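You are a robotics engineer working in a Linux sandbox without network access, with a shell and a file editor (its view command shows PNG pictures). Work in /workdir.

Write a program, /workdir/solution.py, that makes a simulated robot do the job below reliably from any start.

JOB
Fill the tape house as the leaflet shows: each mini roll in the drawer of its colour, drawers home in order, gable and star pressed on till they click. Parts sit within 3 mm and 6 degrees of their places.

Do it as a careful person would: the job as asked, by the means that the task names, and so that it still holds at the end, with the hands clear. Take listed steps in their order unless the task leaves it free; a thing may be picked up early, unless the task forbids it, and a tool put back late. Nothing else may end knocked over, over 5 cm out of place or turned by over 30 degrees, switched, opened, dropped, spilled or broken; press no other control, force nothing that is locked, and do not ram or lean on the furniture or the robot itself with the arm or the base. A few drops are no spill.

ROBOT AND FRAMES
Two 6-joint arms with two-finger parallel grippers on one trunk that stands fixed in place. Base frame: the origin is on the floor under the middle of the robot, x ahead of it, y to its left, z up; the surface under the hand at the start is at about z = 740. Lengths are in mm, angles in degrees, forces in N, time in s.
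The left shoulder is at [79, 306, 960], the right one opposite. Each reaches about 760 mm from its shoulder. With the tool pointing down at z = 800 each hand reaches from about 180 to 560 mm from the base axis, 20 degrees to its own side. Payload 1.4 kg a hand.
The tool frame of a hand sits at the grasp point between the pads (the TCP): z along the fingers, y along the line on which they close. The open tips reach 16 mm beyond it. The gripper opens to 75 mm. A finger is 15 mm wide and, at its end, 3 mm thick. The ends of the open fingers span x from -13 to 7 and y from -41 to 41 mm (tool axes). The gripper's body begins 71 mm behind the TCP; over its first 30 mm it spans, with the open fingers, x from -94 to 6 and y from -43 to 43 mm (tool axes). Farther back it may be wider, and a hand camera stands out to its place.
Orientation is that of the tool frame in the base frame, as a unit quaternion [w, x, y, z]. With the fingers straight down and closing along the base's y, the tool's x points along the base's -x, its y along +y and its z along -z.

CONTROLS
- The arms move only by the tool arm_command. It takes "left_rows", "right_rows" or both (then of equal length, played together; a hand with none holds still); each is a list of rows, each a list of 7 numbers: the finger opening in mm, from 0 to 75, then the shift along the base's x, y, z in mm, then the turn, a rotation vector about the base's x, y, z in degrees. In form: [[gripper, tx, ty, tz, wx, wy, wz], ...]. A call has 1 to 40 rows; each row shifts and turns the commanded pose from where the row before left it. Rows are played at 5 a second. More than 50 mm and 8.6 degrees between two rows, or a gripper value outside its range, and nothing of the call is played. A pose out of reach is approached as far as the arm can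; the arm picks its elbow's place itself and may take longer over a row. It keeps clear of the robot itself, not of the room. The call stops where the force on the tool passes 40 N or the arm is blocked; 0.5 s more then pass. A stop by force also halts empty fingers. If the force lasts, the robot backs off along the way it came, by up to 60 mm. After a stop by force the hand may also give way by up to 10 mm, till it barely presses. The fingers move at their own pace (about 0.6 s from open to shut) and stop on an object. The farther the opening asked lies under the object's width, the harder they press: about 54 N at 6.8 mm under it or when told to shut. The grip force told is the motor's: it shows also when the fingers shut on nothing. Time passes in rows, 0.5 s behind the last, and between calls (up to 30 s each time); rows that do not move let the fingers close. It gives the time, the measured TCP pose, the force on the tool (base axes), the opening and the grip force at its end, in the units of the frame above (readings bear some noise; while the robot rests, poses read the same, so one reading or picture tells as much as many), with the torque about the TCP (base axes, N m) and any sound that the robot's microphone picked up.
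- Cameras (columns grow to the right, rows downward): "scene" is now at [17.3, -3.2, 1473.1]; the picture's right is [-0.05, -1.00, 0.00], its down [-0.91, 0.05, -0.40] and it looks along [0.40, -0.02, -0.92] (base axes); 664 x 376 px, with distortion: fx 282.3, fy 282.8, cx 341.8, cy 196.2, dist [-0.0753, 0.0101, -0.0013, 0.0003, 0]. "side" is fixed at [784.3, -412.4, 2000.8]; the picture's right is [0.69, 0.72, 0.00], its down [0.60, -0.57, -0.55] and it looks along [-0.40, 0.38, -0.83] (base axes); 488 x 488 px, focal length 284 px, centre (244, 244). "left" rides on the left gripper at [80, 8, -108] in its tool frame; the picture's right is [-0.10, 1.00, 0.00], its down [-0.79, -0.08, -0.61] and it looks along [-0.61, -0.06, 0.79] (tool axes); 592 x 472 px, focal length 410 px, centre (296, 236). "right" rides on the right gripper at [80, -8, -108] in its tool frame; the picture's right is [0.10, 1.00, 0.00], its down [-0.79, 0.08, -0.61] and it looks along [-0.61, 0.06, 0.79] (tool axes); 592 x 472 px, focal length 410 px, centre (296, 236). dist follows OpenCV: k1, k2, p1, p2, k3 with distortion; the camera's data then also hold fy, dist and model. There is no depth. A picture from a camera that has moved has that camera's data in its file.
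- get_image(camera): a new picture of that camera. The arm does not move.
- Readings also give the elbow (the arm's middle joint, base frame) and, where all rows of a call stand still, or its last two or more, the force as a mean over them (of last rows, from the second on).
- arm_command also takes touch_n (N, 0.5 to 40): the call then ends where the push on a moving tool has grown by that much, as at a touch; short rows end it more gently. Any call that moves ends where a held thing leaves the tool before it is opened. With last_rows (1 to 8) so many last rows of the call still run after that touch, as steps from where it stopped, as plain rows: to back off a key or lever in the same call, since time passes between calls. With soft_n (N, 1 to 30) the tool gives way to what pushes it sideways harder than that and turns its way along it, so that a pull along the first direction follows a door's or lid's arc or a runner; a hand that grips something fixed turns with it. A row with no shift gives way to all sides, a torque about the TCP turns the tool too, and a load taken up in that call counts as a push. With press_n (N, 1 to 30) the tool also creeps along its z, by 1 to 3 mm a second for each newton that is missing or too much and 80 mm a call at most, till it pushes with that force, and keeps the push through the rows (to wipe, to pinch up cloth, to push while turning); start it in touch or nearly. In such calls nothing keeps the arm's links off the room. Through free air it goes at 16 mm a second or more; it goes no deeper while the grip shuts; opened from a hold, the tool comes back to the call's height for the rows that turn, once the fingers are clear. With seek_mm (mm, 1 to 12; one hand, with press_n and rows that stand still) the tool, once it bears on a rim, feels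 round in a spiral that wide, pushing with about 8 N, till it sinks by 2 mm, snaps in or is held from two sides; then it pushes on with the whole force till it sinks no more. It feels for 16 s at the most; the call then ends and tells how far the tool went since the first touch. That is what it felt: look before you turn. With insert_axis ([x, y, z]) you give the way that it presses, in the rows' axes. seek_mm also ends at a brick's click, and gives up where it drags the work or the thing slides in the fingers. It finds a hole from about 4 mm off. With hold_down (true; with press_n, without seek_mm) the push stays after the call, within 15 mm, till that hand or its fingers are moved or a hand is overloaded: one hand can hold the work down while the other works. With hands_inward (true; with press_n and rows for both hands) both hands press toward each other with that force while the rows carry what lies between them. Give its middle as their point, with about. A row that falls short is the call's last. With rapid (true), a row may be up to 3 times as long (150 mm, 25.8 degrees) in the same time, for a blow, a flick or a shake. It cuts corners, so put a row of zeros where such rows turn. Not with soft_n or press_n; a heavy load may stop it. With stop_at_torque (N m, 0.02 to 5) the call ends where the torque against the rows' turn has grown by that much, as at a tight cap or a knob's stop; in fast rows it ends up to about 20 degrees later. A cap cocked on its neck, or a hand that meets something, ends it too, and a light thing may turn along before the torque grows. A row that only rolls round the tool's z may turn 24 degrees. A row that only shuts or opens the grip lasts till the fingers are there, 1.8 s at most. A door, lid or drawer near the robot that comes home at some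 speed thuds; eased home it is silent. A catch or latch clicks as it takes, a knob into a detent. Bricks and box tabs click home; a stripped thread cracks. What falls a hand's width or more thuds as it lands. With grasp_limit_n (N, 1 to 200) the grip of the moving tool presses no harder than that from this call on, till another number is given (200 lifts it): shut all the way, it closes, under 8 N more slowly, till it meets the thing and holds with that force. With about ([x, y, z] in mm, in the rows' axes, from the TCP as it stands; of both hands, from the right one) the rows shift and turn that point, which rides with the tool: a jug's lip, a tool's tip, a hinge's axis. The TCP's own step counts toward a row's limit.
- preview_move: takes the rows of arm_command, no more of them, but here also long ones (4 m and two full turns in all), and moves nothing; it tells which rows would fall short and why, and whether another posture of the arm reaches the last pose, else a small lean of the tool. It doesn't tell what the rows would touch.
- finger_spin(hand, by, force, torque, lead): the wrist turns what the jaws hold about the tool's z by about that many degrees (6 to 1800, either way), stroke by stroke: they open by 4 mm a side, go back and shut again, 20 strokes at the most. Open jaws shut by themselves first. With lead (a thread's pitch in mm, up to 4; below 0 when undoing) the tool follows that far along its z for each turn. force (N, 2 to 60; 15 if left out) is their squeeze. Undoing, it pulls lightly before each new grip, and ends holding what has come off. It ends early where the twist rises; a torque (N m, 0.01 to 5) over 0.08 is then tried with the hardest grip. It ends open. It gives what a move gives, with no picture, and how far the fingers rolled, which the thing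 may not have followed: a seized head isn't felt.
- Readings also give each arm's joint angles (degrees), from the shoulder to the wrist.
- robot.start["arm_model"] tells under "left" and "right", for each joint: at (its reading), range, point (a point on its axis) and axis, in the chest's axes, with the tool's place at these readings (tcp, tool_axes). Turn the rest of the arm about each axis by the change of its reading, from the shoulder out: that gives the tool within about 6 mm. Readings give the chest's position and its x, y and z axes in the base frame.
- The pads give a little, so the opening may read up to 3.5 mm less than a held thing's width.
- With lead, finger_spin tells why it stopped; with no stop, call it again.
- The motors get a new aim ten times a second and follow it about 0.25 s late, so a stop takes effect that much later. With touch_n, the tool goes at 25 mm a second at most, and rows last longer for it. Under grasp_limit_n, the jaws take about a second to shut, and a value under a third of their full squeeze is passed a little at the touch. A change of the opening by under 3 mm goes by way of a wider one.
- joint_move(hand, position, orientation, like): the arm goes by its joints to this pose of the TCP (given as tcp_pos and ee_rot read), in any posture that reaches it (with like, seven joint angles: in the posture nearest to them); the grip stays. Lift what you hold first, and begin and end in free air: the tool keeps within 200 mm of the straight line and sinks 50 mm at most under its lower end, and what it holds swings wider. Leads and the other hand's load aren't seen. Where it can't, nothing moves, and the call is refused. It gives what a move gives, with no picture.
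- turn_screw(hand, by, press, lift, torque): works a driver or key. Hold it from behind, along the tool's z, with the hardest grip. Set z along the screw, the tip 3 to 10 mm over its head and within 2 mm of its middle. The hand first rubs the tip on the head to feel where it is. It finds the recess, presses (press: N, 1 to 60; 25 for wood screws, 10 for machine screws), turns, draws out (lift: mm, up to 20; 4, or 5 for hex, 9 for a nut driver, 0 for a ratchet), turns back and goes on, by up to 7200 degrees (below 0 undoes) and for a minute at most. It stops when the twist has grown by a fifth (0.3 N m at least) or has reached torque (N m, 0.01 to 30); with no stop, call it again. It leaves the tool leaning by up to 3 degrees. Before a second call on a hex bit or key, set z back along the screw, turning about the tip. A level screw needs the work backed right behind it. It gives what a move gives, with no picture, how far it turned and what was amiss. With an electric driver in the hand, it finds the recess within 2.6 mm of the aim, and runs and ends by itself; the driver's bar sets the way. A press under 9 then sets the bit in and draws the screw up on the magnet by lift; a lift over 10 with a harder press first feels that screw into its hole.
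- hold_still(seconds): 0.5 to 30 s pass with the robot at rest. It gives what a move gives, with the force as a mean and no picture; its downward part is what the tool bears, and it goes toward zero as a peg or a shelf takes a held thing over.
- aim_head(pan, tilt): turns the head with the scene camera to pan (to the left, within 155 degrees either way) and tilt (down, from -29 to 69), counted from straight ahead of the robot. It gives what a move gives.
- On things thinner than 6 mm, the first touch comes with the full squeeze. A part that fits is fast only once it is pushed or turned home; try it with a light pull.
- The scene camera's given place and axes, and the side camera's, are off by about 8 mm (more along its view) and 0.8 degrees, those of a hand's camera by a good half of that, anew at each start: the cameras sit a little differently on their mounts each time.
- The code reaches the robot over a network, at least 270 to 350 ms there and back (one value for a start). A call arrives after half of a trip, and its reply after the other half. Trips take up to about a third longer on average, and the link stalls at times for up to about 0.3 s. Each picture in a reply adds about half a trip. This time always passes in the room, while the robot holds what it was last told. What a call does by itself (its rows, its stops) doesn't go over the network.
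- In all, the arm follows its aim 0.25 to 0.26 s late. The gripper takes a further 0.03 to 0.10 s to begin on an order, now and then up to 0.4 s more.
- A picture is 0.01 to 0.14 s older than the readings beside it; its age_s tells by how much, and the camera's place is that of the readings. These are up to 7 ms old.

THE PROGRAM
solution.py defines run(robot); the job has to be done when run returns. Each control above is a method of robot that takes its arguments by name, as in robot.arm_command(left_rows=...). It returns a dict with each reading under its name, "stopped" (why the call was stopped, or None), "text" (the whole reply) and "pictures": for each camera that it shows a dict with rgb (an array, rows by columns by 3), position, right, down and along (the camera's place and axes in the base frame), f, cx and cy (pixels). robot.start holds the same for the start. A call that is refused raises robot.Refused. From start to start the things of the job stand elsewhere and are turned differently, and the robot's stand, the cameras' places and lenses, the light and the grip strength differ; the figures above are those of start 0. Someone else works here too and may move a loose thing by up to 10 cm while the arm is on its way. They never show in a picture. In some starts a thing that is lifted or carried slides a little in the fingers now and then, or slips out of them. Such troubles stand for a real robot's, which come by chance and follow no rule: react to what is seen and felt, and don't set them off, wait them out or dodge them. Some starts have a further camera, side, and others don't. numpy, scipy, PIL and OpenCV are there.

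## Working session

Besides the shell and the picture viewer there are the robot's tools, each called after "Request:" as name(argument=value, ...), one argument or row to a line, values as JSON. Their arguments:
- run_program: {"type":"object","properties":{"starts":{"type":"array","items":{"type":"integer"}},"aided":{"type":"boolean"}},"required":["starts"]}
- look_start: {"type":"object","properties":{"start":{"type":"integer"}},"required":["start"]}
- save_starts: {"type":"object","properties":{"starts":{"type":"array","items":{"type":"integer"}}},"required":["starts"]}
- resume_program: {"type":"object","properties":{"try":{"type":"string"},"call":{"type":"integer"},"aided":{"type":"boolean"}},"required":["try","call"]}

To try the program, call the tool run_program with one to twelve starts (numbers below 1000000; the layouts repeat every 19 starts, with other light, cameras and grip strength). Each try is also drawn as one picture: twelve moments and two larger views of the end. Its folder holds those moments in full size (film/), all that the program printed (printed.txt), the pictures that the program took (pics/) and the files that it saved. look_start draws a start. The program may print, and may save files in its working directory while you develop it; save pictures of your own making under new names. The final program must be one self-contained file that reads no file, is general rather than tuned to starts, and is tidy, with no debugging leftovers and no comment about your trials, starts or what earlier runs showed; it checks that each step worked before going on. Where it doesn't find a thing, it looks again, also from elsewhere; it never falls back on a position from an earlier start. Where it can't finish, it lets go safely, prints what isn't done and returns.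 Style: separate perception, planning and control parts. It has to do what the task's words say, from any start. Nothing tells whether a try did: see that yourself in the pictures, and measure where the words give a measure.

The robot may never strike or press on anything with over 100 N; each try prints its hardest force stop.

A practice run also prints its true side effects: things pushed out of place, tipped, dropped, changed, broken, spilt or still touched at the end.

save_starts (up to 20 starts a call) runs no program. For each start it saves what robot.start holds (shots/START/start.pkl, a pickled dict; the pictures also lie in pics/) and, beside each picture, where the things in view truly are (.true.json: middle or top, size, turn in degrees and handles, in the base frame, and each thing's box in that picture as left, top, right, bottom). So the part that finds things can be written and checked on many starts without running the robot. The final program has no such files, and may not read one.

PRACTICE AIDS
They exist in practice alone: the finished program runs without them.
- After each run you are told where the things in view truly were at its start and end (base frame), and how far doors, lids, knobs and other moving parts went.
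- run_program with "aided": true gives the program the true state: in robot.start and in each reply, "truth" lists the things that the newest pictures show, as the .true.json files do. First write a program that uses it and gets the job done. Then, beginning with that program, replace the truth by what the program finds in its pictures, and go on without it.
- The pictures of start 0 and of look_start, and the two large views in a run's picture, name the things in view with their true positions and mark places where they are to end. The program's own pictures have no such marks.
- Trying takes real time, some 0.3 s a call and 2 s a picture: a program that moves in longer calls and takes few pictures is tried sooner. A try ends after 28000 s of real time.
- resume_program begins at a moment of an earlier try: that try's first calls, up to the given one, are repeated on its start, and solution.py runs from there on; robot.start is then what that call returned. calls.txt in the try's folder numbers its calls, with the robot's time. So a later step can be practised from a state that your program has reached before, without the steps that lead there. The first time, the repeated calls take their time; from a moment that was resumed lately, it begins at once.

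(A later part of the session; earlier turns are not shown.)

```bash
cd /workdir/dev; cat src/75_skills*; cat src/70_control*
```

```text
# =============================================================================
# Control: taking, carrying and sliding things, guided by the hand's camera
# =============================================================================

def misfit(a, b, lever=40.0):
    """How far apart two poses are, with their turn counted at a lever's length."""
    step = to_step(inverse(a) @ b)
    return np.linalg.norm(np.r_[step[:3], lever * np.radians(step[3:])])


def watch(arm, *things):
    """Takes a picture in which the things have to show, and a second one if they do not."""
    for _ in range(2):
        arm.look()
        unseen = [thing for thing in things if not arm.world.shows(thing)]
        if not unseen:
            return
        for thing in unseen:
            thing.loosen(thing.play)
    lost = unseen[0] if isinstance(unseen[0].root, Arm) else unseen[0].root
    lost.missed += LOST
    raise Trouble(f"the {unseen[0]} does not show where it should")


def settle(arm, goal, things, tolerance, tries=3, lever=15.0, witness=None):
    """Looks and corrects till the tool is at a goal, which is a function of the estimate."""
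    planned = goal()
    for left in range(tries, -1, -1):
        if witness:
            arm.look()
        watch(witness or arm, *things)
        if misfit(planned, goal()) > 25:
            raise Trouble(f"the {things[0]} has moved")
        spot = arm.load.place if arm.load else shift(z=10.0)
        miss = misfit(arm.pose @ spot, goal() @ spot, lever)
        if miss < tolerance or not left:
            return miss
        if miss > 6.0:
            arm.straight(goal(), speed=30.0)
        else:
            arm.nudge(goal(), spot[:3, 3], lever)


def reach(arm, thing, grasp):
    """Brings the hand down to a grasp."""
    def tool(height=0.0):
        return shift(z=height) @ thing.pose @ grasp.seat

    arm.travel(tool(grasp.lift), grip=grasp.opening)
    settle(arm, lambda: tool(grasp.lift), [thing], 5.0 if grasp.width else 1.5)
    arm.straight(tool(), speed=45.0)
    if grasp.width and not Space(arm.world, arm, [thing]).blind(arm.pose[None])[0]:
        settle(arm, tool, [thing], 2.0, tries=1)


def clasp(arm, thing, grasp):
    """Shuts the fingers on a thing, which lines it up between the pads."""
    arm.set_grip(0.0, grasp_limit_n=25.0 if thing.shape in SMALL else 50.0)
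    if not -5.0 < arm.opening - grasp.width < 2.5:
        arm.set_grip(grasp.opening)
        raise Trouble(f"the fingers did not close on the {thing} as they should")
    along_pads = to_step(inverse(arm.pose) @ thing.pose @ grasp.seat) * (1, 0, 1, 0, 1, 0)
    closing = np.abs(grasp.seat[:3, 1])
    play = np.r_[3.0 - 2.6 * closing, 0.7 + 3.0 * closing]
    thing.put(arm, from_step(along_pads) @ inverse(grasp.seat), play / 3, play)
    arm.load, arm.grasp = thing, grasp


def release(arm, opening):
    """Opens the fingers, and returns the pose in which they leave their load."""
    place = arm.load.pose
    arm.set_grip(min(MAX_OPENING, opening))
    arm.load.put_on_table(place, sliding(2.0, 2.0))
    arm.load = None
    return place


def lose(arm):
    """Notes that the load has slipped from the fingers."""
    arm.load.put_on_table(arm.load.pose, sliding(30.0, 30.0))
    arm.load.missed, arm.load = LOST, None


def rise(arm, height, speed=60.0):
    arm.straight(shift(z=height) @ arm.pose, speed=speed)


def pick(arm, thing, grasp, height=12.0):
    reach(arm, thing, grasp)
    clasp(arm, thing, grasp)
    rise(arm, height, speed=40.0)
    if not Space(arm.world, arm).blind(arm.pose[None])[0]:
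        watch(arm, thing)


def set_down(arm, goal):
    """Carries the load to a pose on the table, and lets it go there."""
    thing, grasp = arm.load, arm.grasp
    arm.travel(shift(z=13.0) @ goal @ inverse(thing.place))
    watch(arm, thing)
    arm.straight(shift(z=-0.5) @ goal @ inverse(thing.place), speed=30.0, touching=True)
    release(arm, grasp.opening)
    rise(arm, grasp.lift)
    watch(arm, thing)


def carry_out(thing, move):
    pick(move.arm, thing, move.grasp)
    set_down(move.arm, move.goal)


def slide(thing, move):
    """Slides a thing over the table, in a grip or before the shut fingers."""
    arm, grasp = move.arm, move.grasp
    reach(arm, thing, grasp)
    tools = sweep(thing, move.goal) @ grasp.seat
    if grasp.width:
        clasp(arm, thing, grasp)
        arm.follow(tools, speed=70.0, touching=True)
        release(arm, grasp.opening)
    else:
        thing.put_on_table(move.goal, sliding(20.0, 15.0))
        thing.missed = LOST
        arm.follow(tools, speed=40.0, touching=True)
    rise(arm, grasp.lift)
    if grasp.width:
        watch(arm, thing)
    else:
        arm.look()
        find(arm.world, thing)


# =============================================================================
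# Control: rolls into drawers, drawers into cubbies
# =============================================================================

def drop_in(arm, drawer, yaw):
    """Lets the held roll go just inside a drawer's rim, turned by a yaw in the drawer's frame."""
    roll = arm.load

    def tool(height):
        grip = inverse(roll.place)
        return shift(z=height) @ drawer.pose @ over_rim(grip, yaw) @ grip

    arm.travel(tool(16.0))
    settle(arm, lambda: tool(16.0), [drawer, roll], 3.0)
    arm.straight(tool(0.0), speed=25.0)
    settle(arm, lambda: tool(0.0), [drawer, roll], 1.3, tries=5)
    release(arm, 47.0)
    if arm.opening < 44.0:
        arm.set_grip(25.0)
    roll.put(drawer, ROLL_AIM @ ROLL_SEAT, IN_DRAWER, IN_DRAWER)
    rise(arm, 16.0)
    watch(arm, drawer, roll)


def off_aim(roll):
    return (roll.place - ROLL_AIM)[:2, 3]


def centre(arm, roll, seat):
    """Spreads the fingers in a roll's core, which draws it to where they are."""
    drawer = roll.bearer

    def tool(height):
        return shift(z=height) @ drawer.pose @ seat

    arm.travel(tool(18.0), grip=0.0)
    settle(arm, lambda: tool(18.0), [drawer], 2.0, lever=0.0)
    arm.straight(tool(0.0), speed=25.0)
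    settle(arm, lambda: tool(0.0), [drawer], 1.1, lever=0.0)
    arm.set_grip(12.0)
    arm.set_grip(0.0)
    roll.put(drawer, ROLL_AIM @ ROLL_SEAT, IN_DRAWER, IN_DRAWER)
    drawer.loosen(sliding(0.5, 0.5))
    rise(arm, 24.0)
    watch(arm, drawer, roll)


class Entry:
    """Leads a held drawer into its cubby: one corner first, then along the wall and the floor that it meets.

    The house slides at a light touch, so the drawer is not pushed on before it is seen to be in line.
    """

    def __init__(self, arm, house, side):
        self.arm, self.house, self.side = arm, house, side
        self.drawer, self.cubby = arm.load, CUBBIES[arm.load.name]

    def tool(self, stage):
        return self.house.pose @ entering(self.cubby, self.side, *stage) @ inverse(self.drawer.place)

    def corner(self):
        """The leading corner's depth in the cubby, and the room at the cubby's mouth from the wall and the floor."""
        place = inverse(self.house.pose @ self.cubby) @ self.drawer.pose
        corner = carry(place, (24, 24 * self.side, 0))
        depth = corner[0] + 24.3
        _, y, z = corner - depth * place[:3, 0]
        return depth, (24.75 - self.side * y, z - 0.3)

    def feel(self, *stages):
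        self.arm.straight(*map(self.tool, stages), speed=20.0, touching=stages[-1] != NOSED_IN)
        self.house.loosen(sliding(1.0, 0.5))
        watch(self.arm, self.house, self.drawer)
        return self.corner()

    def lodge(self):
        """Puts the corner in, and moves it to the wall before the floor, whose friction would hold it back."""
        depth, rooms = self.feel(NOSED_IN)
        for wall in (-2.0, -3.5, -5.0):
            if depth < 1.0 or min(rooms) < -1.8 or max(rooms) < 1.2:
                break
            depth, rooms = self.feel((NOSED_IN[0], 1.0, wall, 3.0), (NOSED_IN[0], 1.0, wall, wall / 2))
        return depth > 1.0 and min(rooms) > -1.8 and max(rooms) < 1.6

    def run(self):
        arm, things = self.arm, [self.house, self.drawer]
        arm.travel(self.tool(BEFORE_CUBBY))
        settle(arm, lambda: self.tool(BEFORE_CUBBY), things, 5.0)
        for _ in range(4):
            arm.straight(self.tool(POISED), speed=25.0)
            settle(arm, lambda: self.tool(POISED), things, 1.6)
            if self.lodge() and all(self.feel(*stages)[0] > stages[-1][0] - 6.0 for stages in GLIDES):
                seat = self.cubby @ shift(self.corner()[0] - 48.3, 0.0, 0.5)
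                release(arm, 60.0)
                return self.drawer.put(self.house, seat, IN_CUBBY, IN_CUBBY)
            arm.straight(shift(-12.0 - self.corner()[0]) @ arm.pose, speed=25.0, touching=True)
            watch(arm, *things)
        raise Trouble(f"the {self.drawer} catches on the house")


IN_CUBBY = np.array([2.5, 0.5, 0.25, 0.2, 0.3, 1.0])
IN_DRAWER = np.array([2.3, 2.3, 0.3, 0.3, 0.3, 0.0])


def sticking_out(drawer):
    return -(inverse(CUBBIES[drawer.name]) @ drawer.place)[0, 3]


def push_home(arm, house, drawer):
    """Pushes a drawer's front, to either side of its knob, till it is seen to be flush with the house."""
    cubby = CUBBIES[drawer.name]

    def tool(out):
        return house.pose @ cubby @ shift(-out) @ PUSHING_SEAT

    for past in (4.0, 6.0, 8.0):
        if misfit(arm.pose, tool(sticking_out(drawer))) > 40:
            arm.travel(tool(sticking_out(drawer) + 26.0), grip=PUSHING_OPENING)
        else:
            arm.straight(tool(sticking_out(drawer) + 16.0), speed=50.0)
            arm.set_grip(PUSHING_OPENING)
        watch(arm, house)
        arm.straight(tool(sticking_out(drawer) + 4.0), tool(-past), speed=25.0, touching=True)
        drawer.put(house, cubby @ shift(z=0.5), IN_CUBBY, IN_CUBBY)
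        house.loosen(sliding(1.5, 0.7))
        arm.straight(tool(20.0), house.pose @ cubby @ CHECKING_SEATS[arm.chain.side], speed=150.0, grip=70.0)
        watch(arm, house, drawer)
        if sticking_out(drawer) < 1.8:
            return
    raise Trouble(f"the {drawer} does not go home")


# =============================================================================
# Control: pressing on the gable and the star
# =============================================================================

class Fitting:
    """Sinks a held part's pegs into their holes while the other hand's camera looks on, and presses till it clicks."""

    def __init__(self, arm, bearer, seat):
        self.arm, self.part, self.bearer, self.seat = arm, arm.load, bearer, seat
        self.witness = next(other for other in arm.world.arms if other is not arm)
        self.things = [bearer, self.part]
        self.lever = 60.0 if self.part.shape is GABLE else 10.0

    def tool(self, height):
        return self.bearer.pose @ shift(z=height) @ self.seat @ inverse(self.part.place)

    def height(self):
        return (inverse(self.bearer.pose @ self.seat) @ self.part.pose)[2, 3]

    def look(self):
        self.bearer.root.loosen(sliding(1.0, 0.5))
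        self.part.loosen(self.part.play / 4)
        self.arm.look()
        watch(self.witness, *self.things)

    def run(self):
        arm = self.arm
        arm.travel(self.tool(PEG + 18.0))
        target = pose(carry(self.bearer.pose @ self.seat, (0, 0, 10)))
        view = plan_witness(arm.world, self.witness, target, [self.tool(0.0), arm.pose])
        self.witness.travel(required(view, f"watch the {self.part}"), grip=MAX_OPENING, alone=False)
        settle(arm, lambda: self.tool(PEG + 18.0), self.things, 5.0, witness=self.witness)
        for _ in range(4):
            arm.straight(self.tool(PEG + 3.0), speed=25.0)
            settle(arm, lambda: self.tool(PEG + 3.0), self.things, 1.3, tries=5, lever=self.lever, witness=self.witness)
            reply = arm.straight(self.tool(-3.0), speed=15.0, touching=True)
            self.look()
            for force in (5.0, 10.0, 15.0, 20.0, 28.0):
                if clicked(reply) or self.height() > PEG - 3.0 and force > 5:
                    break
                reply = arm.press(self.tool(0.0), self.part.pose[:3, 3], force)
                self.look()
            if clicked(reply):
                return self.leave()
        raise Trouble(f"the {self.part} does not click home")

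    def leave(self):
        arm, grasp = self.arm, self.arm.grasp
        release(arm, grasp.opening)
        self.part.put(self.bearer, self.seat, floating(0.5, 0.5), floating(1.0, 1.0))
        rise(arm, grasp.lift)
        watch(self.witness, *self.things)


def clicked(reply):
    return "click" in reply["text"]
# =============================================================================
# Control: moving a soft arm with friction in its joints
# =============================================================================

class Trouble(Exception):
    """A step did not go as planned."""


class NoWay(Trouble):
    """No clear way was found; nothing has moved."""


def required(plan, what):
    if plan is None:
        raise Trouble(f"there is no way to {what}")
    return plan


class Arm(ArmModel):
    """Moves one arm. Each joint is aimed ahead of its path by what its friction holds it back."""

    DRAG = np.array([0.26, 0.21, 0.42, 0.41, 0.34, 0.39]) + ArmModel.BACKLASH
    DRAG_BY_LOAD = np.array([0.0, 0.07, 0.0, 0.0, 0.0, 0.0])
    SAG = np.array([0.0, 0.0, 0.14, 0.06, 0.0, 0.0])
    SCATTER = np.array([0.09, 0.2, 0.3, 0.24, 0.14, 0.13])
    STIFFNESS = np.radians([80.0, 80.0, 80.0, 15.0, 10.0, 10.0])  # N m for each degree

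    def __init__(self, robot, name, world):
        super().__init__(name, np.round(robot.start["chest position"]), world.estimate)
        self.robot, self.world = robot, world
        self.take(robot.start)
        self.aim = self.joints
        self.tool_from_camera = inverse(camera_of(robot.start["pictures"][name])) @ self.chain.tool(self.joints)
        self.aim_error = Estimate()
        self.aim_error.add(np.zeros(6), floating(0.7, 0.1))
        self.grip = MAX_OPENING
        self.load = self.grasp = None
        world.arms.append(self)

    def take(self, reply):
        joints = np.delete(reply[f"{self.name}_joint angles"], 2)
        self.read(self.chain.sharpen(joints, reply[f"{self.name}_tcp_pos"]), reply[f"{self.name}_gripper_width"])
        self.force = np.array(reply[f"{self.name}_ft_force"])

    def play(self, aims, grip=None, **options):
        """Plays joint aims, one to a row, and returns the reply."""
        self.grip = self.grip if grip is None else grip
        targets = self.chain.tool(np.vstack([self.aim, aims]))
        rows = []
        for before, after in zip(targets, targets[1:]):
            step = np.r_[after[:3, 3] - before[:3, 3], turn_vector(after[:3, :3] @ before[:3, :3].T)]
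            parts = math.ceil(max(np.linalg.norm(step[:3]) / 49.5, np.linalg.norm(step[3:]) / 8.5, 1))
            rows += [[float(self.grip), *(step / parts).tolist()]] * parts
        for first in range(0, len(rows), 40):
            reply = self.robot.arm_command(**{f"{self.name}_rows": rows[first:first + 40]}, **options)
            for arm in self.world.arms:
                arm.take(reply)
            if reply["stopped"] or "out of reach" in reply["text"]:
                self.aim = self.joints
                self.aim_error.loosen(np.arange(6), floating(3.0, 0.6))
                raise Trouble(f"the {self.name} arm stopped: {reply['stopped'] or 'out of reach'}")
        self.aim = aims[-1]
        return reply

    def paced(self, tools, speed):
        """The joint angles along a path of tool poses, one for each row, eased in and out."""
        joints = self.solve(tools)
        if slack(joints + (0, 0, 12, 0, 0, 0)).min() < -6.0:
            raise NoWay("a pose is out of reach")
        joints = unstretched(joints)
        ways = np.linalg.norm(np.diff(tools[:, :3, 3], axis=0), axis=1)
        turns = np.linalg.norm(turn_vector(tools[1:, :3, :3] @ tools[:-1, :3, :3].swapaxes(1, 2)), axis=1)
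        swings = np.abs(np.diff(joints, axis=0)).max(axis=1)
        progress = np.r_[0.0, np.cumsum(np.maximum(ways, 5.5 * np.maximum(turns, swings)) + 1e-6)]
        ease = 2 + (speed > 100)
        rows = np.arange(math.ceil(5 * progress[-1] / speed) + ease - 1)
        steps = np.minimum(np.minimum(rows + 1, len(rows) - rows), ease)
        marks = np.cumsum(steps) / steps.sum() * progress[-1]
        return np.stack([np.interp(marks, progress, column) for column in joints.T], axis=1)

    @property
    def angles(self):
        """The joints' readings without their backlash."""
        return self.joints - self.BACKLASH * self.heading

    def led(self, path):
        """The aims that draw the joints along a path. A joint with no way to go keeps its aim."""
        aims, last = [self.aim], self.angles
        for joints, load in zip(path, self.chain.loads(path)):
            moving = np.abs(joints - last) > 0.03
            lead = (self.DRAG + self.DRAG_BY_LOAD * np.abs(load)) * np.sign(joints - last) - self.SAG
            aims.append(np.where(moving, joints + lead, aims[-1]))
            last = np.where(moving, joints, last)
        return np.array(aims[1:])

    def nudge(self, goal, spot, lever):
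        """A small correction by as few joints as will do, as each one that moves comes to rest a little off.

        What counts is the place of a spot in the tool's frame, and the turn at a lever's length.
        """
        centred = step_map(pose(-carry(self.pose, spot)))
        weights = np.repeat([1.0, np.radians(lever)], 3)
        rates = weights[:, None] * (centred @ self.chain.twists(self.frames(self.joints)))
        miss = weights * (centred @ step_map(self.pose) @ to_step(inverse(self.pose) @ goal))
        options = []
        for chosen in itertools.product((0, 1), repeat=6):
            step = np.linalg.lstsq(rates * chosen, miss, rcond=0.02)[0]
            scatter = (rates * chosen * self.SCATTER) ** 2
            options.append((((rates @ step - miss) ** 2).sum() + scatter.sum() + 0.02 * step @ step, step))
        step = min(options[1:], key=lambda option: option[0])[1]
        self.move(unstretched(self.angles + np.outer((0.5, 1.0, 1.0), step)))

    def follow(self, tools, speed=200.0, grip=None, **options):
        return self.move(self.paced(tools, speed), grip, **options)

    def move(self, path, grip=None, touching=False, **options):
        before = self.aim
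        reply = self.play(self.led(path), grip, **options)
        if touching:
            self.aim_error.loosen(np.arange(6), floating(1.5, 0.5))
        else:
            self.check_aim(path[-1], self.aim != before)
        return reply

    def check_aim(self, goal, moved):
        """Rows are relative, so the robot's aim is known only from where free moves come to rest."""
        frames = self.chain.frames(self.aim)
        rates = np.linalg.solve(self.chain.twists(frames), step_map(pose(frames[-1][:3, 3])))
        rates[:, 3:] = rates[:, 3:] @ frames[-1][:3, :3]
        self.aim_error.absorb(rates[moved], (self.angles - goal)[moved], np.diag((1.5 * self.SCATTER[moved]) ** 2))
        self.aim = self.aim + rates @ self.aim_error.mean
        self.aim_error.loosen(np.arange(6), floating(0.12, 0.04))
        self.aim_error.mean[:] = 0.0

    def press(self, tool, spot, force):
        """Bears down on a spot with the tool at a pose, and lets up. Each joint is aimed past it by what it gives."""
        joints = self.solve(tool)
        levers = -np.degrees(step_map(pose(-spot)) @ self.chain.twists(self.frames(joints)))[2] / 1000
        lead = force * levers / self.STIFFNESS + self.DRAG * np.tanh(levers / 0.03)
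        self.aim_error.loosen(np.arange(6), floating(1.5, 0.5))
        return self.play(joints + np.outer((0.1, 0.25, 0.45, 0.65, 0.85, 1.0, 1.0, 1.0, 0.6, 0.2, 0.05), lead))

    def straight(self, *goals, speed=80.0, **options):
        corners = [self.pose, *goals]
        return self.follow(np.concatenate([between(a, b, 6) for a, b in zip(corners, goals)]), speed, **options)

    def travel(self, goal, grip=None, speed=200.0, alone=True):
        for other in self.world.arms:
            if alone and other is not self:
                other.park()
        opening = self.opening if grip is None else max(grip, self.opening)
        tools = route(Space(self.world, self, with_other_hand=True), self.pose, goal, opening)
        if tools is None:
            raise NoWay(f"the {self.name} arm finds no clear way")
        self.follow(tools, speed, grip)

    def set_grip(self, grip, **options):
        return self.play([self.aim], grip, **options)

    def picture(self):
        data = self.robot.get_image(camera=self.name)["pictures"][self.name]
        self.read(self.chain.solve(camera_of(data) @ self.tool_from_camera), self.opening)
        return Picture(data)

    def look(self, *wanted):
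        return self.world.observe(self, self.picture(), wanted)

    def park(self):
        rest = upright(*self.chain.shoulder[:2], 1010.0, 12.0 * self.chain.side) @ shift(190.0) @ FINGERS_DOWN
        if np.abs(self.solve(rest) - self.joints).max() > 8:
            self.travel(rest, alone=False)
```

```bash
cd /workdir/dev; cat src/64_moves* src/66_steps*
```

```text
# =============================================================================
# Planning: how to take a thing, and where to carry or slide it
# =============================================================================

class Grasp(NamedTuple):
    """The tool's pose in a thing's frame. With no width, the shut fingers push or hook the thing."""

    seat: np.ndarray
    width: float
    lift: float
    cost: float = 0.0

    @property
    def opening(self):
        return min(MAX_OPENING, self.width + 20.0) if self.width else 0.0


class Move(NamedTuple):
    cost: float
    arm: ArmModel
    grasp: Grasp
    goal: np.ndarray
    blockers: tuple = ()


def pinch(spot, depth, yaw, tilt):
    """The tool with its pads on a spot, and its tips past that spot by a depth."""
    return shift(*spot) @ pointing(yaw, tilt) @ shift(z=depth - 16.0)


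def fingertip(spot, yaw, tilt, roll=0.0):
    """The tool with the front corner of its shut fingers on a spot."""
    return shift(*spot) @ pointing(yaw, tilt, roll) @ shift(-7.0, 0.0, -16.0)


def tilt_cost(tilt):
    return tilt ** 2 / 60


def drawer_grasps():
    for tilt in (0, 15, 30, 40, 47):
        for yaw in (0, 180):
            for back in (0.0, 13.0)[:1 + (tilt > 30)]:
                seat = turn("z", yaw) @ pinch((-back, 0, 15 + tilt / 20), 9.0, 0, tilt)
                yield Grasp(seat, 48.0, 32.0, tilt_cost(tilt) + back)
            yield Grasp(pinch((-5.9, 0, 14 + tilt / 20), 8.0, yaw + 90, tilt), 59.8, 32.0, tilt_cost(tilt) + 12)


GRASPS = {
    ROLL: [Grasp(pinch((0, 0, 12.5 + tilt / 40), 4.0 + tilt / 30, yaw, tilt), 35.0, 22.0, tilt_cost(tilt))
           for tilt in (0, 15, 30, 40, 48) for yaw in range(0, 360, 20)],
    DRAWER: list(drawer_grasps()),
    HOUSE: [Grasp(pinch((28, y, 87), 12.0, yaw, tilt), 56.0, 32.0, tilt_cost(tilt) + abs(y) / 4)
            for tilt in (0, 15, 30, 45) for yaw in (90, 270) for y in (0, -54, 54, -98, 98)],
    GABLE: [Grasp(pinch((0, 0, 52), 16.0, yaw, tilt), 16.0, 48.0, tilt_cost(tilt))
            for tilt in (0, 10, 20, 30, 40, 48) for yaw in (90, 270)],
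    BLOCK: [Grasp(pinch((0, 0, 11 + tilt / 12), 6.0, yaw, tilt), 50.0 if yaw % 180 else 60.0, 24.0, tilt_cost(tilt))
            for tilt in (15, 30, 40, 47) for yaw in (0, 90, 180, 270)],
    HOLDER: [Grasp(pinch((0, y, 11 + tilt / 15), 6.0, yaw, tilt), 60.0, 24.0, tilt_cost(tilt) + abs(y) / 8)
             for tilt in (0, 25, 45) for yaw in (90, 270) for y in (0, -100, 100)],
    STAR: [*(Grasp(pinch((0, 0, 36), 12.0, yaw, tilt), 12.0, 45.0, tilt_cost(tilt))
             for tilt in (0, 15, 30, 40, 48) for yaw in (90, 270)),
           *(Grasp(pinch((0, 0, 40.4), 10.0, yaw, tilt), 45.6, 40.0, tilt_cost(tilt))
             for tilt in (0, 15, 30, 40, 48) for yaw in (0, 180))]}
STOWING_GRASP = Grasp(pinch((-21, 0, 16), 8.0, 0, 33), 48.0, 32.0)
PUSHING_SEAT, PUSHING_OPENING = fingertip((-32.7, 0, 0.3), 0, 48), 26.0
CHECKING_SEATS = {side: shift(-78.0, 20.0 * side, 48.0) @ pointing(-20.0 * side, 20.0) for side in (1, -1)}
# Stages of a drawer's way into its cubby: depth, slant (1 is the full one), and room from the wall and the floor.
BEFORE_CUBBY, POISED, NOSED_IN = (-18.0, 1.0, 4.5, 4.5), (-5.0, 1.0, 4.5, 4.0), (5.0, 1.0, 4.5, 4.0)
GLIDES = (((9.0, 0.85, -2.0, -1.0), (16.0, 0.35, -1.0, -0.5)), ((22.0, 0.1, 0.0, 0.0), (30.0, 0.0, 0.75, 0.5)))
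ENTRY_YAW, ENTRY_PITCH = 8.5, 14.0
# A roll is set down a little behind its drawer's middle, as it lags when the drawer is pushed home.
ROLL_AIM = shift(1.5)
# The hollows of small parts: the height of the rim, the radius, and how deep a fingertip may go in.
CUPS = {ROLL: (15.0, 10.85, (7.0, 5.5, 4.0)), DRAWER: (26.0, 21.0, (12.0, 9.0, 6.0))}


def entering(cubby, side, depth, slant, wall, floor):
    """A drawer's pose in the house's frame, with its nose up and turned away from the wall on one side."""
    mouth = cubby @ shift(-24.3, side * (24.75 - wall), floor)
    return mouth @ turn("z", -ENTRY_YAW * side * slant) @ turn("y", -ENTRY_PITCH * slant) @ shift(depth - 24, -24 * side)


def strain(arm, tools):
    """A cost that grows as the joints near their limits."""
    left = slack(arm.solve(tools))
    return np.where(left > 2.0, 2.0 * (20.0 - left).clip(0), np.inf)


def landing_costs(space, tools, grasps):
    """What it costs to come down from above to each tool pose; infinite where the hand has no room."""
    lifts, openings = np.array([(grasp.lift, grasp.opening) for grasp in grasps]).T
    costs = strain(space.arm, tools) + 40.0 * space.blind(tools)
    for share in (0.0, 0.5, 1.0):
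        able = np.isfinite(costs)
        room = space.room(shift(z=share * lifts[able]) @ tools[able], openings[able])
        costs[able] += np.where(room > 2.0, 3.0 * (7.0 - room).clip(0), np.inf)
    return costs


def takeable(world, arm, place, grasps, ignore=()):
    """The grasps that an arm can take on a thing at some place, with their costs, the cheapest first."""
    if not grasps:
        return []
    costs = landing_costs(Space(world, arm, ignore), place @ np.array([grasp.seat for grasp in grasps]), grasps)
    return sorted(((cost + grasp.cost, grasp) for cost, grasp in zip(costs, grasps) if np.isfinite(cost)),
                  key=lambda option: option[0])


def graspable(world, thing):
    return any(takeable(world, arm, thing.pose, GRASPS[thing.shape]) for arm in world.arms)


def plan_carry(world, thing, goals, costs, grasps=None):
    """The cheapest way to lift a thing to one of the goals, or None."""
    moves = []
    for arm in world.arms:
        space = Space(world, arm, ignore=world.family(thing))
        for cost, grasp in takeable(world, arm, thing.pose, grasps or GRASPS[thing.shape])[:12]:
            best = np.argsort(costs + strain(arm, goals @ grasp.seat))[:12]
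            totals = cost + costs[best] + landing_costs(space, goals[best] @ grasp.seat, [grasp] * len(best))
            moves.append(Move(totals.min(), arm, grasp, goals[best[totals.argmin()]]))
    return min((move for move in moves if np.isfinite(move.cost)), key=lambda move: move.cost, default=None)


def free_places(world, thing, shunned):
    """Poses in easy reach where a small thing would stand well clear of the others, with their costs."""
    spots = shift(*grid(np.arange(275.0, 600.0, 25.0), np.arange(-650.0, 651.0, 25.0), [TABLE]))
    reach = np.min([gap(spots, pose(arm.chain.shoulder)) for arm in world.arms], axis=0)
    spots = spots[(reach < 520) & (reach > 230) & (world.inside_rims(spots[:, :3, 3]) > 110)]
    others = placed(other for other in world.things if other.root is other and other is not thing)
    rim = carry(spots, prism([*circle(thing.shape.bulk.radius, 12), (0, 0)], 2, [8.0]))
    room = np.minimum(room_among(others, rim), room_among(shunned, rim) + 10)
    costs = gap(spots, thing.pose) / 6 + 2.0 * (28.0 - room).clip(0)
    best = [k for k in np.argsort(costs) if room[k] > 10][:24]
    yaws = np.arange(-180.0, 180.0, 30.0)
    return (spots[best, None] @ turn("z", yaws)).reshape(-1, 4, 4), np.add.outer(costs[best], np.abs(yaws) / 12).ravel()


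def sweep(thing, goal):
    """The poses through which a thing slides to a goal."""
    length = gap(thing.pose, goal) + thing.shape.bulk.radius * np.radians(abs(wrap(yaw_of(goal) - yaw_of(thing.pose))))
    return between(thing.pose, goal, int(length / 20) + 2)


def plan_slide(world, thing, choices, score, least_gain, ignore=()):
    """The slide over the table that lowers a score most, or None. Choices are grasps, each with its goals.

    Small parts that can be lifted away do not bar a slide; they are listed as its blockers.
    """
    family = world.family(thing)
    loose = [other for other in world.things if other.root is other and other.shape in SMALL and other is not thing
             and gap(other.pose, thing.pose) < 400 and graspable(world, other)]
    ignored = [member for other in (*loose, *ignore) for member in world.family(other)]
    fixed = placed(other for other in world.things if other not in ignored + family)
    skin, now = skin_of(family, thing.pose), score(thing.pose[None])[0]
    needed = min(6.0, room_among(fixed, carry(thing.pose[None], skin))[0] - 1.0)

    @functools.cache
    def fits(goal_bytes):
        points = carry(sweep(thing, np.frombuffer(goal_bytes).reshape(4, 4)), skin)
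        return room_among(fixed, points).min() > needed and world.inside_rims(points).min() > 0

    grasps, goals_of = [grasp for grasp, _ in choices], {id(grasp): goals for grasp, goals in choices}
    options, scores_of = [], {}
    for arm in world.arms:
        for cost, grasp in takeable(world, arm, thing.pose, grasps, ignored + family * (thing.shape in SMALL))[:20]:
            goals = goals_of[id(grasp)]
            if id(goals) not in scores_of:
                scores_of[id(goals)] = score(goals)
            scores = scores_of[id(goals)]
            totals = np.where(scores < now - least_gain, scores + (cost + strain(arm, goals @ grasp.seat)) / 3, np.inf)
            options += [Move(total, arm, grasp, goal) for total, goal in zip(totals, goals) if np.isfinite(total)]
    moves, tried = [], 0
    for move in sorted(options, key=lambda move: move.cost):
        if not fits(move.goal.tobytes()):
            continue
        tried += 1
        if len(moves) > 10 or tried > 150:
            break
        poses = sweep(thing, move.goal)
        tools = np.vstack([poses, [shift(z=move.grasp.lift) @ move.goal]]) @ move.grasp.seat
        space = Space(world, move.arm, ignored + family)
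        if space.room(tools, move.grasp.opening).min() > 2.0 and np.ptp(np.diff(move.arm.solve(tools), axis=0)) < 90:
            hand = space.balls(tools, move.arm.solve(tools), np.full(len(tools), move.grasp.opening))
            blockers = tuple(other for other in loose if room_among(placed([other]), *hand).min() < 4
                             or room_among([(thing.shape, p) for p in poses], skin_of([other], np.eye(4))[None]) < 7)
            moves.append(move._replace(cost=move.cost + 25.0 * len(blockers), blockers=blockers))
    return min(moves, key=lambda move: move.cost, default=None)


def hooks(world, thing):
    """Ways to put the shut fingers into a roll or a drawer, each with the goals that it may be drawn to."""
    rim, radius, depths = CUPS[thing.shape]
    shoulder = min((arm.chain.shoulder for arm in world.arms), key=lambda spot: gap(pose(spot), thing.pose))
    outward = upright(*thing.pose[:3, 3], np.degrees(np.arctan2(*(thing.pose[:2, 3] - shoulder[:2])[::-1])))
    angles, ways = grid(np.arange(0.0, 360.0, 15.0), (25.0, 45.0, 70.0, 100.0, 140.0, 190.0))
    goals = shift(ways * np.cos(np.radians(angles)), ways * np.sin(np.radians(angles))) @ thing.pose
    for yaw, tilt, roll in zip(*grid((-25, 0, 25), (20, 35, 45, 50, 55, 60), (0, -40, 40, -75, 75, -100, 100))):
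        for rank, depth in enumerate(depths):
            tool, size = dipped(pointing(yaw, tilt, roll), rim, depth)
            spare = radius - size
            if spare > 0.5:
                cost = tilt_cost(tilt) + abs(roll) / 8 + 5.0 * max(0.0, 3 - spare) + 10.0 * rank
                yield Grasp(inverse(thing.pose) @ outward @ shift(-max(0.0, spare - 2)) @ tool, 0.0, 20.0, cost), goals


def dipped(tool, rim, depth):
    """A turned tool with its shut fingers sunk below the middle of a rim, and the radius that they take up there."""
    points = carry(tool, HOOK_POINTS)
    sunk = points[points[:, 2] < points[:, 2].min() + depth]
    middle = (sunk.min(axis=0) + sunk.max(axis=0)) / 2
    return pose((0, 0, rim - depth / 2) - middle) @ tool, np.linalg.norm((sunk - middle)[:, :2], axis=1).max()


HOOK_POINTS = np.vstack([finger.bulk.surface(1.5) for finger in FINGERS.values()])
HOOK_POINTS = HOOK_POINTS[HOOK_POINTS[:, 2] > -12]


def remoteness(world, places):
    """How hard a small part is to get at: its distance from the nearer shoulder, and more behind a large thing."""
    ways = np.array([arm.chain.shoulder for arm in world.arms])[:, None] * (1, 1, 0) - places[:, :3, 3] * (1, 1, 0)
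    way = ways[np.linalg.norm(ways, axis=2).argmin(axis=0), np.arange(len(places))]
    reach = np.linalg.norm(way, axis=1)
    line = places[:, None, :3, 3] + (way / reach[:, None])[:, None] * np.arange(30, 150, 15)[:, None]
    large = placed(thing for thing in world.things if thing.shape not in SMALL)
    hidden = (36.0 - room_among(large, line + (0, 0, 8))).clip(0, 60)
    return np.maximum(reach, 560 + reach / 20) + 2.0 * hidden


def awkwardness(places, holds):
    """How hard a thing is to take at these places, by the best of some holds (arms, each with a grasp)."""
    return np.min([grasp.cost / 3 + 3.0 * (15.0 - slack(arm.solve(places @ grasp.seat))).clip(0)
                   for arm, grasp in holds], axis=0)


def swings(world, thing):
    """Ways to swing a long thing about one end with the shut fingers at the other, each with its goals."""
    front, back = thing.shape.bulk.bounds[:, 0]
    middle, half = shift((front + back) / 2), (back - front) / 2
    full = bool(world.borne_by(thing))
    for face, end, yaw, tilt in zip(*grid((0, 180), (1, -1), (-40, -20, 0, 20, 40), (30, 38, 48, 54, 59))):
        pivot = thing.pose @ middle @ turn("z", face) @ shift(y=-end * 110.0)
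        slant = math.tan(math.radians(tilt)) * math.cos(math.radians(yaw))
        touches = [((-half - 14.0, end * 100, 5.0), -end)]
        if thing.shape is HOLDER:
            touches.append(((13 + 24 * slant, end * 75, 21.0) if full else (35 + 11 * slant, end * 100, 5.0), end))
        for spot, sense in touches:
            seat = middle @ turn("z", face) @ fingertip(spot, yaw, tilt)
            goals = pivot @ turn("z", sense * np.arange(10.0, 66.0, 5.0)) @ inverse(pivot) @ thing.pose
            yield Grasp(seat, 0.0, 30.0, 30 + tilt_cost(tilt) + abs(yaw) / 2), goals


def shoves(world, thing, home):
    """All ways to slide a large thing, with goals around its place and around a home."""
    x, y, yaw = grid((0, -40, -80, -140, 40, 80, 140), (0, -50, 50, -110, 110), np.arange(-90, 91, 15))
    goals = shift(x, y) @ thing.pose @ turn("z", yaw)
    x, y, yaw = grid((0, -30, -70, 30, 70, 120), (0, -35, 35, -90, 90), np.arange(-180, 180, 15))
    middle = shift(thing.shape.bulk.centre[0])
    goals = np.vstack([goals, shift(x, y) @ home @ middle @ turn("z", yaw) @ inverse(middle)])
    goals = goals[np.abs(wrap(yaw_of(goals) - yaw_of(thing.pose))) < 130]
    grasps = GRASPS[thing.shape]
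    if thing.shape is HOLDER and world.borne_by(thing):
        grasps = [grasp._replace(seat=GABLE_IN_HOLDER @ grasp.seat, cost=grasp.cost + 60) for grasp in GRASPS[GABLE]]
    return [(grasp, goals) for grasp in grasps] + ([] if thing.shape is BLOCK else list(swings(world, thing)))


def zone(points, height):
    """The patch of the table that lies under those of some points that are lower than a height, as an obstacle."""
    spots = points[points[..., 2] < TABLE + height][:, :2]
    spots = (spots[:, None] + circle(10.0, 6)).reshape(-1, 2).round(-1)
    return Shape([prism(spots[ConvexHull(spots).vertices], 2, (-200, 200))], 1000.0), shift(z=TABLE)


def swept(world, thing, move, height):
    """The zone through which a thing and the hand pass in a slide."""
    poses = sweep(thing, move.goal)
    tools = poses @ move.grasp.seat
    hand, radii = Space(world, move.arm).balls(tools, move.arm.solve(tools), np.full(len(tools), move.grasp.opening))
    hand[..., 2] -= radii
    return zone(np.concatenate([hand, carry(poses, thing.shape.skin)], axis=1), height)


def intrusion(zones, shape, places):
    """How deep a shape at each of these places lies in some zones."""
    points = carry(places, shape.skin[::5])
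    depths = [(8.0 - area.bulk.distance(carry(inverse(place), points.reshape(-1, 3)))).clip(0) for area, place in zones]
    depths = np.sum(depths, axis=0).reshape(len(places), -1)
    return depths.max(axis=1) + 2.0 * depths.mean(axis=1)
# =============================================================================
# Planning: the steps of the job
# =============================================================================

WORK_ZONE = Shape([box((-205, 95), (-150, 150), (0, 30))], 50.0)
WORK_PLACE = upright(440.0, 20.0, TABLE, 0.0)


def astray(places):
    """How far poses of the house are from those at which both arms can work on it."""
    middles = (places @ shift(42.0))[..., :2, 3] - (WORK_PLACE @ shift(42.0))[:2, 3]
    return np.linalg.norm(middles * (1.0, 0.7), axis=-1) + 2.0 * np.abs(yaw_of(places))


def displacement(shape, places, home):
    """How far the corners of a shape are from where they would be at its home, at the most."""
    corners = box(*shape.bulk.bounds.T)
    return np.linalg.norm(carry(places, corners) - carry(home, corners), axis=-1).max(axis=-1)


def handy(world, house, thing):
    """Whether a small part could be taken with the house at its work place."""
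    grasps = GRASPS[thing.shape]
    for arm in world.arms:
        space = Space(world, arm, ignore=world.family(house))
        space.obstacles += [(HOUSE, shift(x) @ WORK_PLACE) for x in (0, 25)] * bool(thing.pose[0, 3] > 560)
        if np.isfinite(landing_costs(space, thing.pose @ np.array([grasp.seat for grasp in grasps]), grasps)).any():
            return True
    return False


def plan_house_slide(world, house):
    """A slide that brings the house nearer to its work place, or else one after which it can be gripped."""
    holds = list(itertools.product(world.arms, GRASPS[HOUSE]))
    choices = shoves(world, house, WORK_PLACE)
    return (plan_slide(world, house, [choice for choice in choices if choice[0].width], astray, 12.0)
            or plan_slide(world, house, choices, lambda places: awkwardness(places, holds), 3.0))


def plan_fetching(world, thing, ignore=()):
    """A way to draw a small part nearer by its hollow."""
    return plan_slide(world, thing, list(hooks(world, thing)), lambda places: remoteness(world, places), 10.0, ignore)


def plan_way(world, thing):
    """A large thing that bars the way to a small part, and the zone that it has to leave; or None."""
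    movable = [other for other in world.things if other.shape in (HOUSE, HOLDER, BLOCK)]
    for ignore in (*([other] for other in movable), movable):
        ignored = [member for other in ignore for member in world.family(other)]
        moves = [Move(cost, arm, grasp, thing.pose) for arm in world.arms
                 for cost, grasp in takeable(world, arm, thing.pose, GRASPS[thing.shape], ignored)]
        move = min(moves, key=lambda move: move.cost, default=None) or plan_fetching(world, thing, ignore)
        if move:
            way = swept(world, thing, move, 100.0)
            return max(ignore, key=lambda other: intrusion([way], other.shape, other.pose[None])[0]), way
    return None


def plan_clearing(world, thing, shunned):
    """A way to lift a small part to a free place outside the shunned shapes."""
    return plan_carry(world, thing, *free_places(world, thing, shunned))


def plan_setting_down(world, arm):
    """A free place for what an arm holds, or None."""
    goals, costs = free_places(world, arm.load, [])
    space = Space(world, arm, ignore=world.family(arm.load))
    costs += landing_costs(space, goals @ inverse(arm.load.place), [arm.grasp] * len(goals))
    return goals[costs.argmin()] if np.isfinite(costs).any() else None


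def insertion_cost(world, arm, house, drawer, side):
    cubby = CUBBIES[drawer.name]
    stages = np.array([entering(cubby, side, *stage) for stage in (BEFORE_CUBBY, *GLIDES[0], *GLIDES[1])])
    pushes = cubby @ shift(np.array([5.0, -45.0])) @ PUSHING_SEAT
    tools = house.pose @ np.vstack([stages @ STOWING_GRASP.seat, pushes, [cubby @ CHECKING_SEATS[arm.chain.side]]])
    room = Space(world, arm, ignore=world.family(house) + world.family(drawer)).room(tools, 60.0).min()
    return strain(arm, tools).max() + 3.0 * max(0.0, 8.0 - room) if room > 2.0 else np.inf


def plan_stowing(world, house, drawer):
    """The cost, the arm and the leading side for taking a drawer into its cubby."""
    options = []
    for arm in world.arms:
        for cost, _ in takeable(world, arm, drawer.pose, [STOWING_GRASP], world.family(drawer)):
            options += [(cost + insertion_cost(world, arm, house, drawer, side), arm, side) for side in (1, -1)]
    return min(options, key=lambda option: option[0], default=(np.inf, None, 0))


def at_station(house, drawer):
    return (np.abs((inverse(house.pose) @ drawer.pose)[:2, 3] - (-105, 0)) < (30, 70)).all()


def plan_station(world, house, drawer):
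    """A way to set a drawer down before the house, ready to be put in, or else turned toward that."""
    x, y, yaw = grid((-90, -105, -120), (-60, 0, 60), np.arange(-180, 180, 15))
    goals = house.pose @ upright(x, y, 0, yaw)
    others = placed(thing for thing in world.things if thing.root is not drawer)
    free = room_among(others, carry(goals, DRAWER.skin)) > 12
    taking = np.min([landing_costs(Space(world, arm, world.family(drawer)), goals @ STOWING_GRASP.seat,
                                   [STOWING_GRASP] * len(goals)) for arm in world.arms], axis=0)
    costs = np.minimum(2.0 * taking, 100.0) + np.abs(yaw) + np.abs(y) / 10 + (x + 120) / 3
    return plan_carry(world, drawer, goals[free], costs[free])


def over_rim(grip, yaw):
    """A roll's pose in a drawer's frame, at which the fingers that hold it stay just above the rim."""
    return ROLL_AIM @ upright(0, 0, 29.5 - carry(grip, HOOK_POINTS)[:, 2].min(), yaw)


def plan_drop(world, roll, drawer):
    """A way to carry a roll over a drawer, with the fingers' tips just above its rim."""
    moves, place = [], drawer.pose
    for arm in world.arms:
        space = Space(world, arm, ignore=[roll, drawer])
        space.obstacles.append((DRAWER, shift(z=-9.0) @ place))
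        yaws = np.arange(-180.0, 180.0, 20.0)
        for cost, grasp in takeable(world, arm, roll.pose, [g for g in GRASPS[ROLL] if g.cost <= tilt_cost(30)])[:8]:
            goals = place @ over_rim(grasp.seat, yaws)
            totals = cost + landing_costs(space, goals @ grasp.seat, [grasp] * len(goals))
            totals += np.abs(arm.solve(goals @ grasp.seat) - arm.solve(roll.pose @ grasp.seat))[:, 5] / 20
            moves.append(Move(totals.min(), arm, grasp, goals[totals.argmin()]))
    return min((move for move in moves if np.isfinite(move.cost)), key=lambda move: move.cost, default=None)


def plan_centring(world, drawer, offset):
    """The arm and the pose in a drawer's frame for spreading the fingers in the core of a roll that lies off its aim."""
    yaws, tilts = grid(np.arange(0.0, 360.0, 15.0), (12.0, 20.0, 28.0))
    seats = np.array([ROLL_AIM @ dipped(pointing(yaw, tilt), 19.5, 7.0)[0] for yaw, tilt in zip(yaws, tilts)])
    costs = 10.0 * np.abs(np.c_[np.cos(np.radians(yaws)), np.sin(np.radians(yaws))] @ offset) + np.abs(tilts - 20)
    options = []
    for arm in world.arms:
        space = Space(world, arm, ignore=world.family(drawer))
        totals = costs + landing_costs(space, drawer.pose @ seats, [Grasp(seat, 0.0, 20.0) for seat in seats])
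        totals += np.abs(arm.solve(drawer.pose @ seats) - arm.joints).max(axis=1) / 5
        options.append((totals.min(), arm, seats[totals.argmin()]))
    cost, arm, seat = min(options, key=lambda option: option[0])
    return (arm, seat) if np.isfinite(cost) else None


def mounting_seats(part):
    """Where a gable or a star may sit on its bearer; the star may face either way."""
    return np.array([GABLE_SEAT] if part.shape is GABLE else [STAR_SEAT, STAR_SEAT @ turn("z", 180.0)])


def plan_mounting(world, part, bearer):
    goals = bearer.pose @ mounting_seats(part)
    return plan_carry(world, part, goals, np.zeros(len(goals)))


def plan_offering(world, part, bearer):
    """A slide of the stand after which its part is easier to take with a grasp that can also mount it."""
    stand, holds = part.bearer, []
    for arm, goal in itertools.product(world.arms, bearer.pose @ mounting_seats(part)):
        holds += [(arm, grasp._replace(seat=part.place @ grasp.seat, cost=cost))
                  for cost, grasp in takeable(world, arm, goal, GRASPS[part.shape], [part])]

    def score(places):
        return awkwardness(places, holds) + displacement(stand.shape, places, stand.pose) / 20

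    return plan_slide(world, stand, shoves(world, stand, stand.pose), score, 3.0) if holds else None


def plan_making_room(world, house, part, bearer):
    """A slide of the house to where it does not bar the way to a part that is to be mounted on it."""
    goals, costs = shift(*grid((0, -25, -50), (0, -40, 40, -80, 80, 115))) @ house.pose, []
    for goal in goals:
        with house.supposed(goal):
            move = plan_mounting(world, part, bearer)
        costs.append(move.cost + gap(goal, house.pose) / 10 if move else 500.0)

    def score(places):
        return np.array(costs)[gap(places[:, None], goals).argmin(axis=1)]

    return plan_slide(world, house, [(grasp, goals) for grasp in GRASPS[HOUSE]], score, 20.0)


def out_of_place(places, home):
    """How far poses are from a home, as a share of what may pass."""
    return np.maximum(gap(places, home) / 28.0, np.abs(wrap(yaw_of(places) - yaw_of(home))) / 16.0)


def plan_return(world, stand, home):
    return plan_slide(world, stand, shoves(world, stand, home), lambda places: 40.0 * out_of_place(places, home), 6.0)


def plan_witness(world, arm, target, busy):
    """A tool pose from which an arm sees a target from its front, clear of another hand's poses; or None."""
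    yaws, tilts, ways = grid(np.arange(-60.0, 61.0, 15.0), (30.0, 40.0, 50.0), (220.0, 245.0, 270.0, 300.0))
    spots = carry(arm.mount, np.c_[np.zeros(len(ways)), -0.2 * ways, ways])
    tools = target @ pointing(yaws, tilts) @ shift(*-spots.T)
    space = Space(world, arm)
    space.obstacles += [part for tool in busy for part in hand_parts(tool, MAX_OPENING)]
    costs = strain(arm, tools) + np.abs(yaws + 25.0 * arm.chain.side) / 2 + np.abs(tilts - 42) / 2 + ways / 3
    costs[space.room(tools, MAX_OPENING) < 28] = np.inf
    return tools[costs.argmin()] if np.isfinite(costs).any() else None
```

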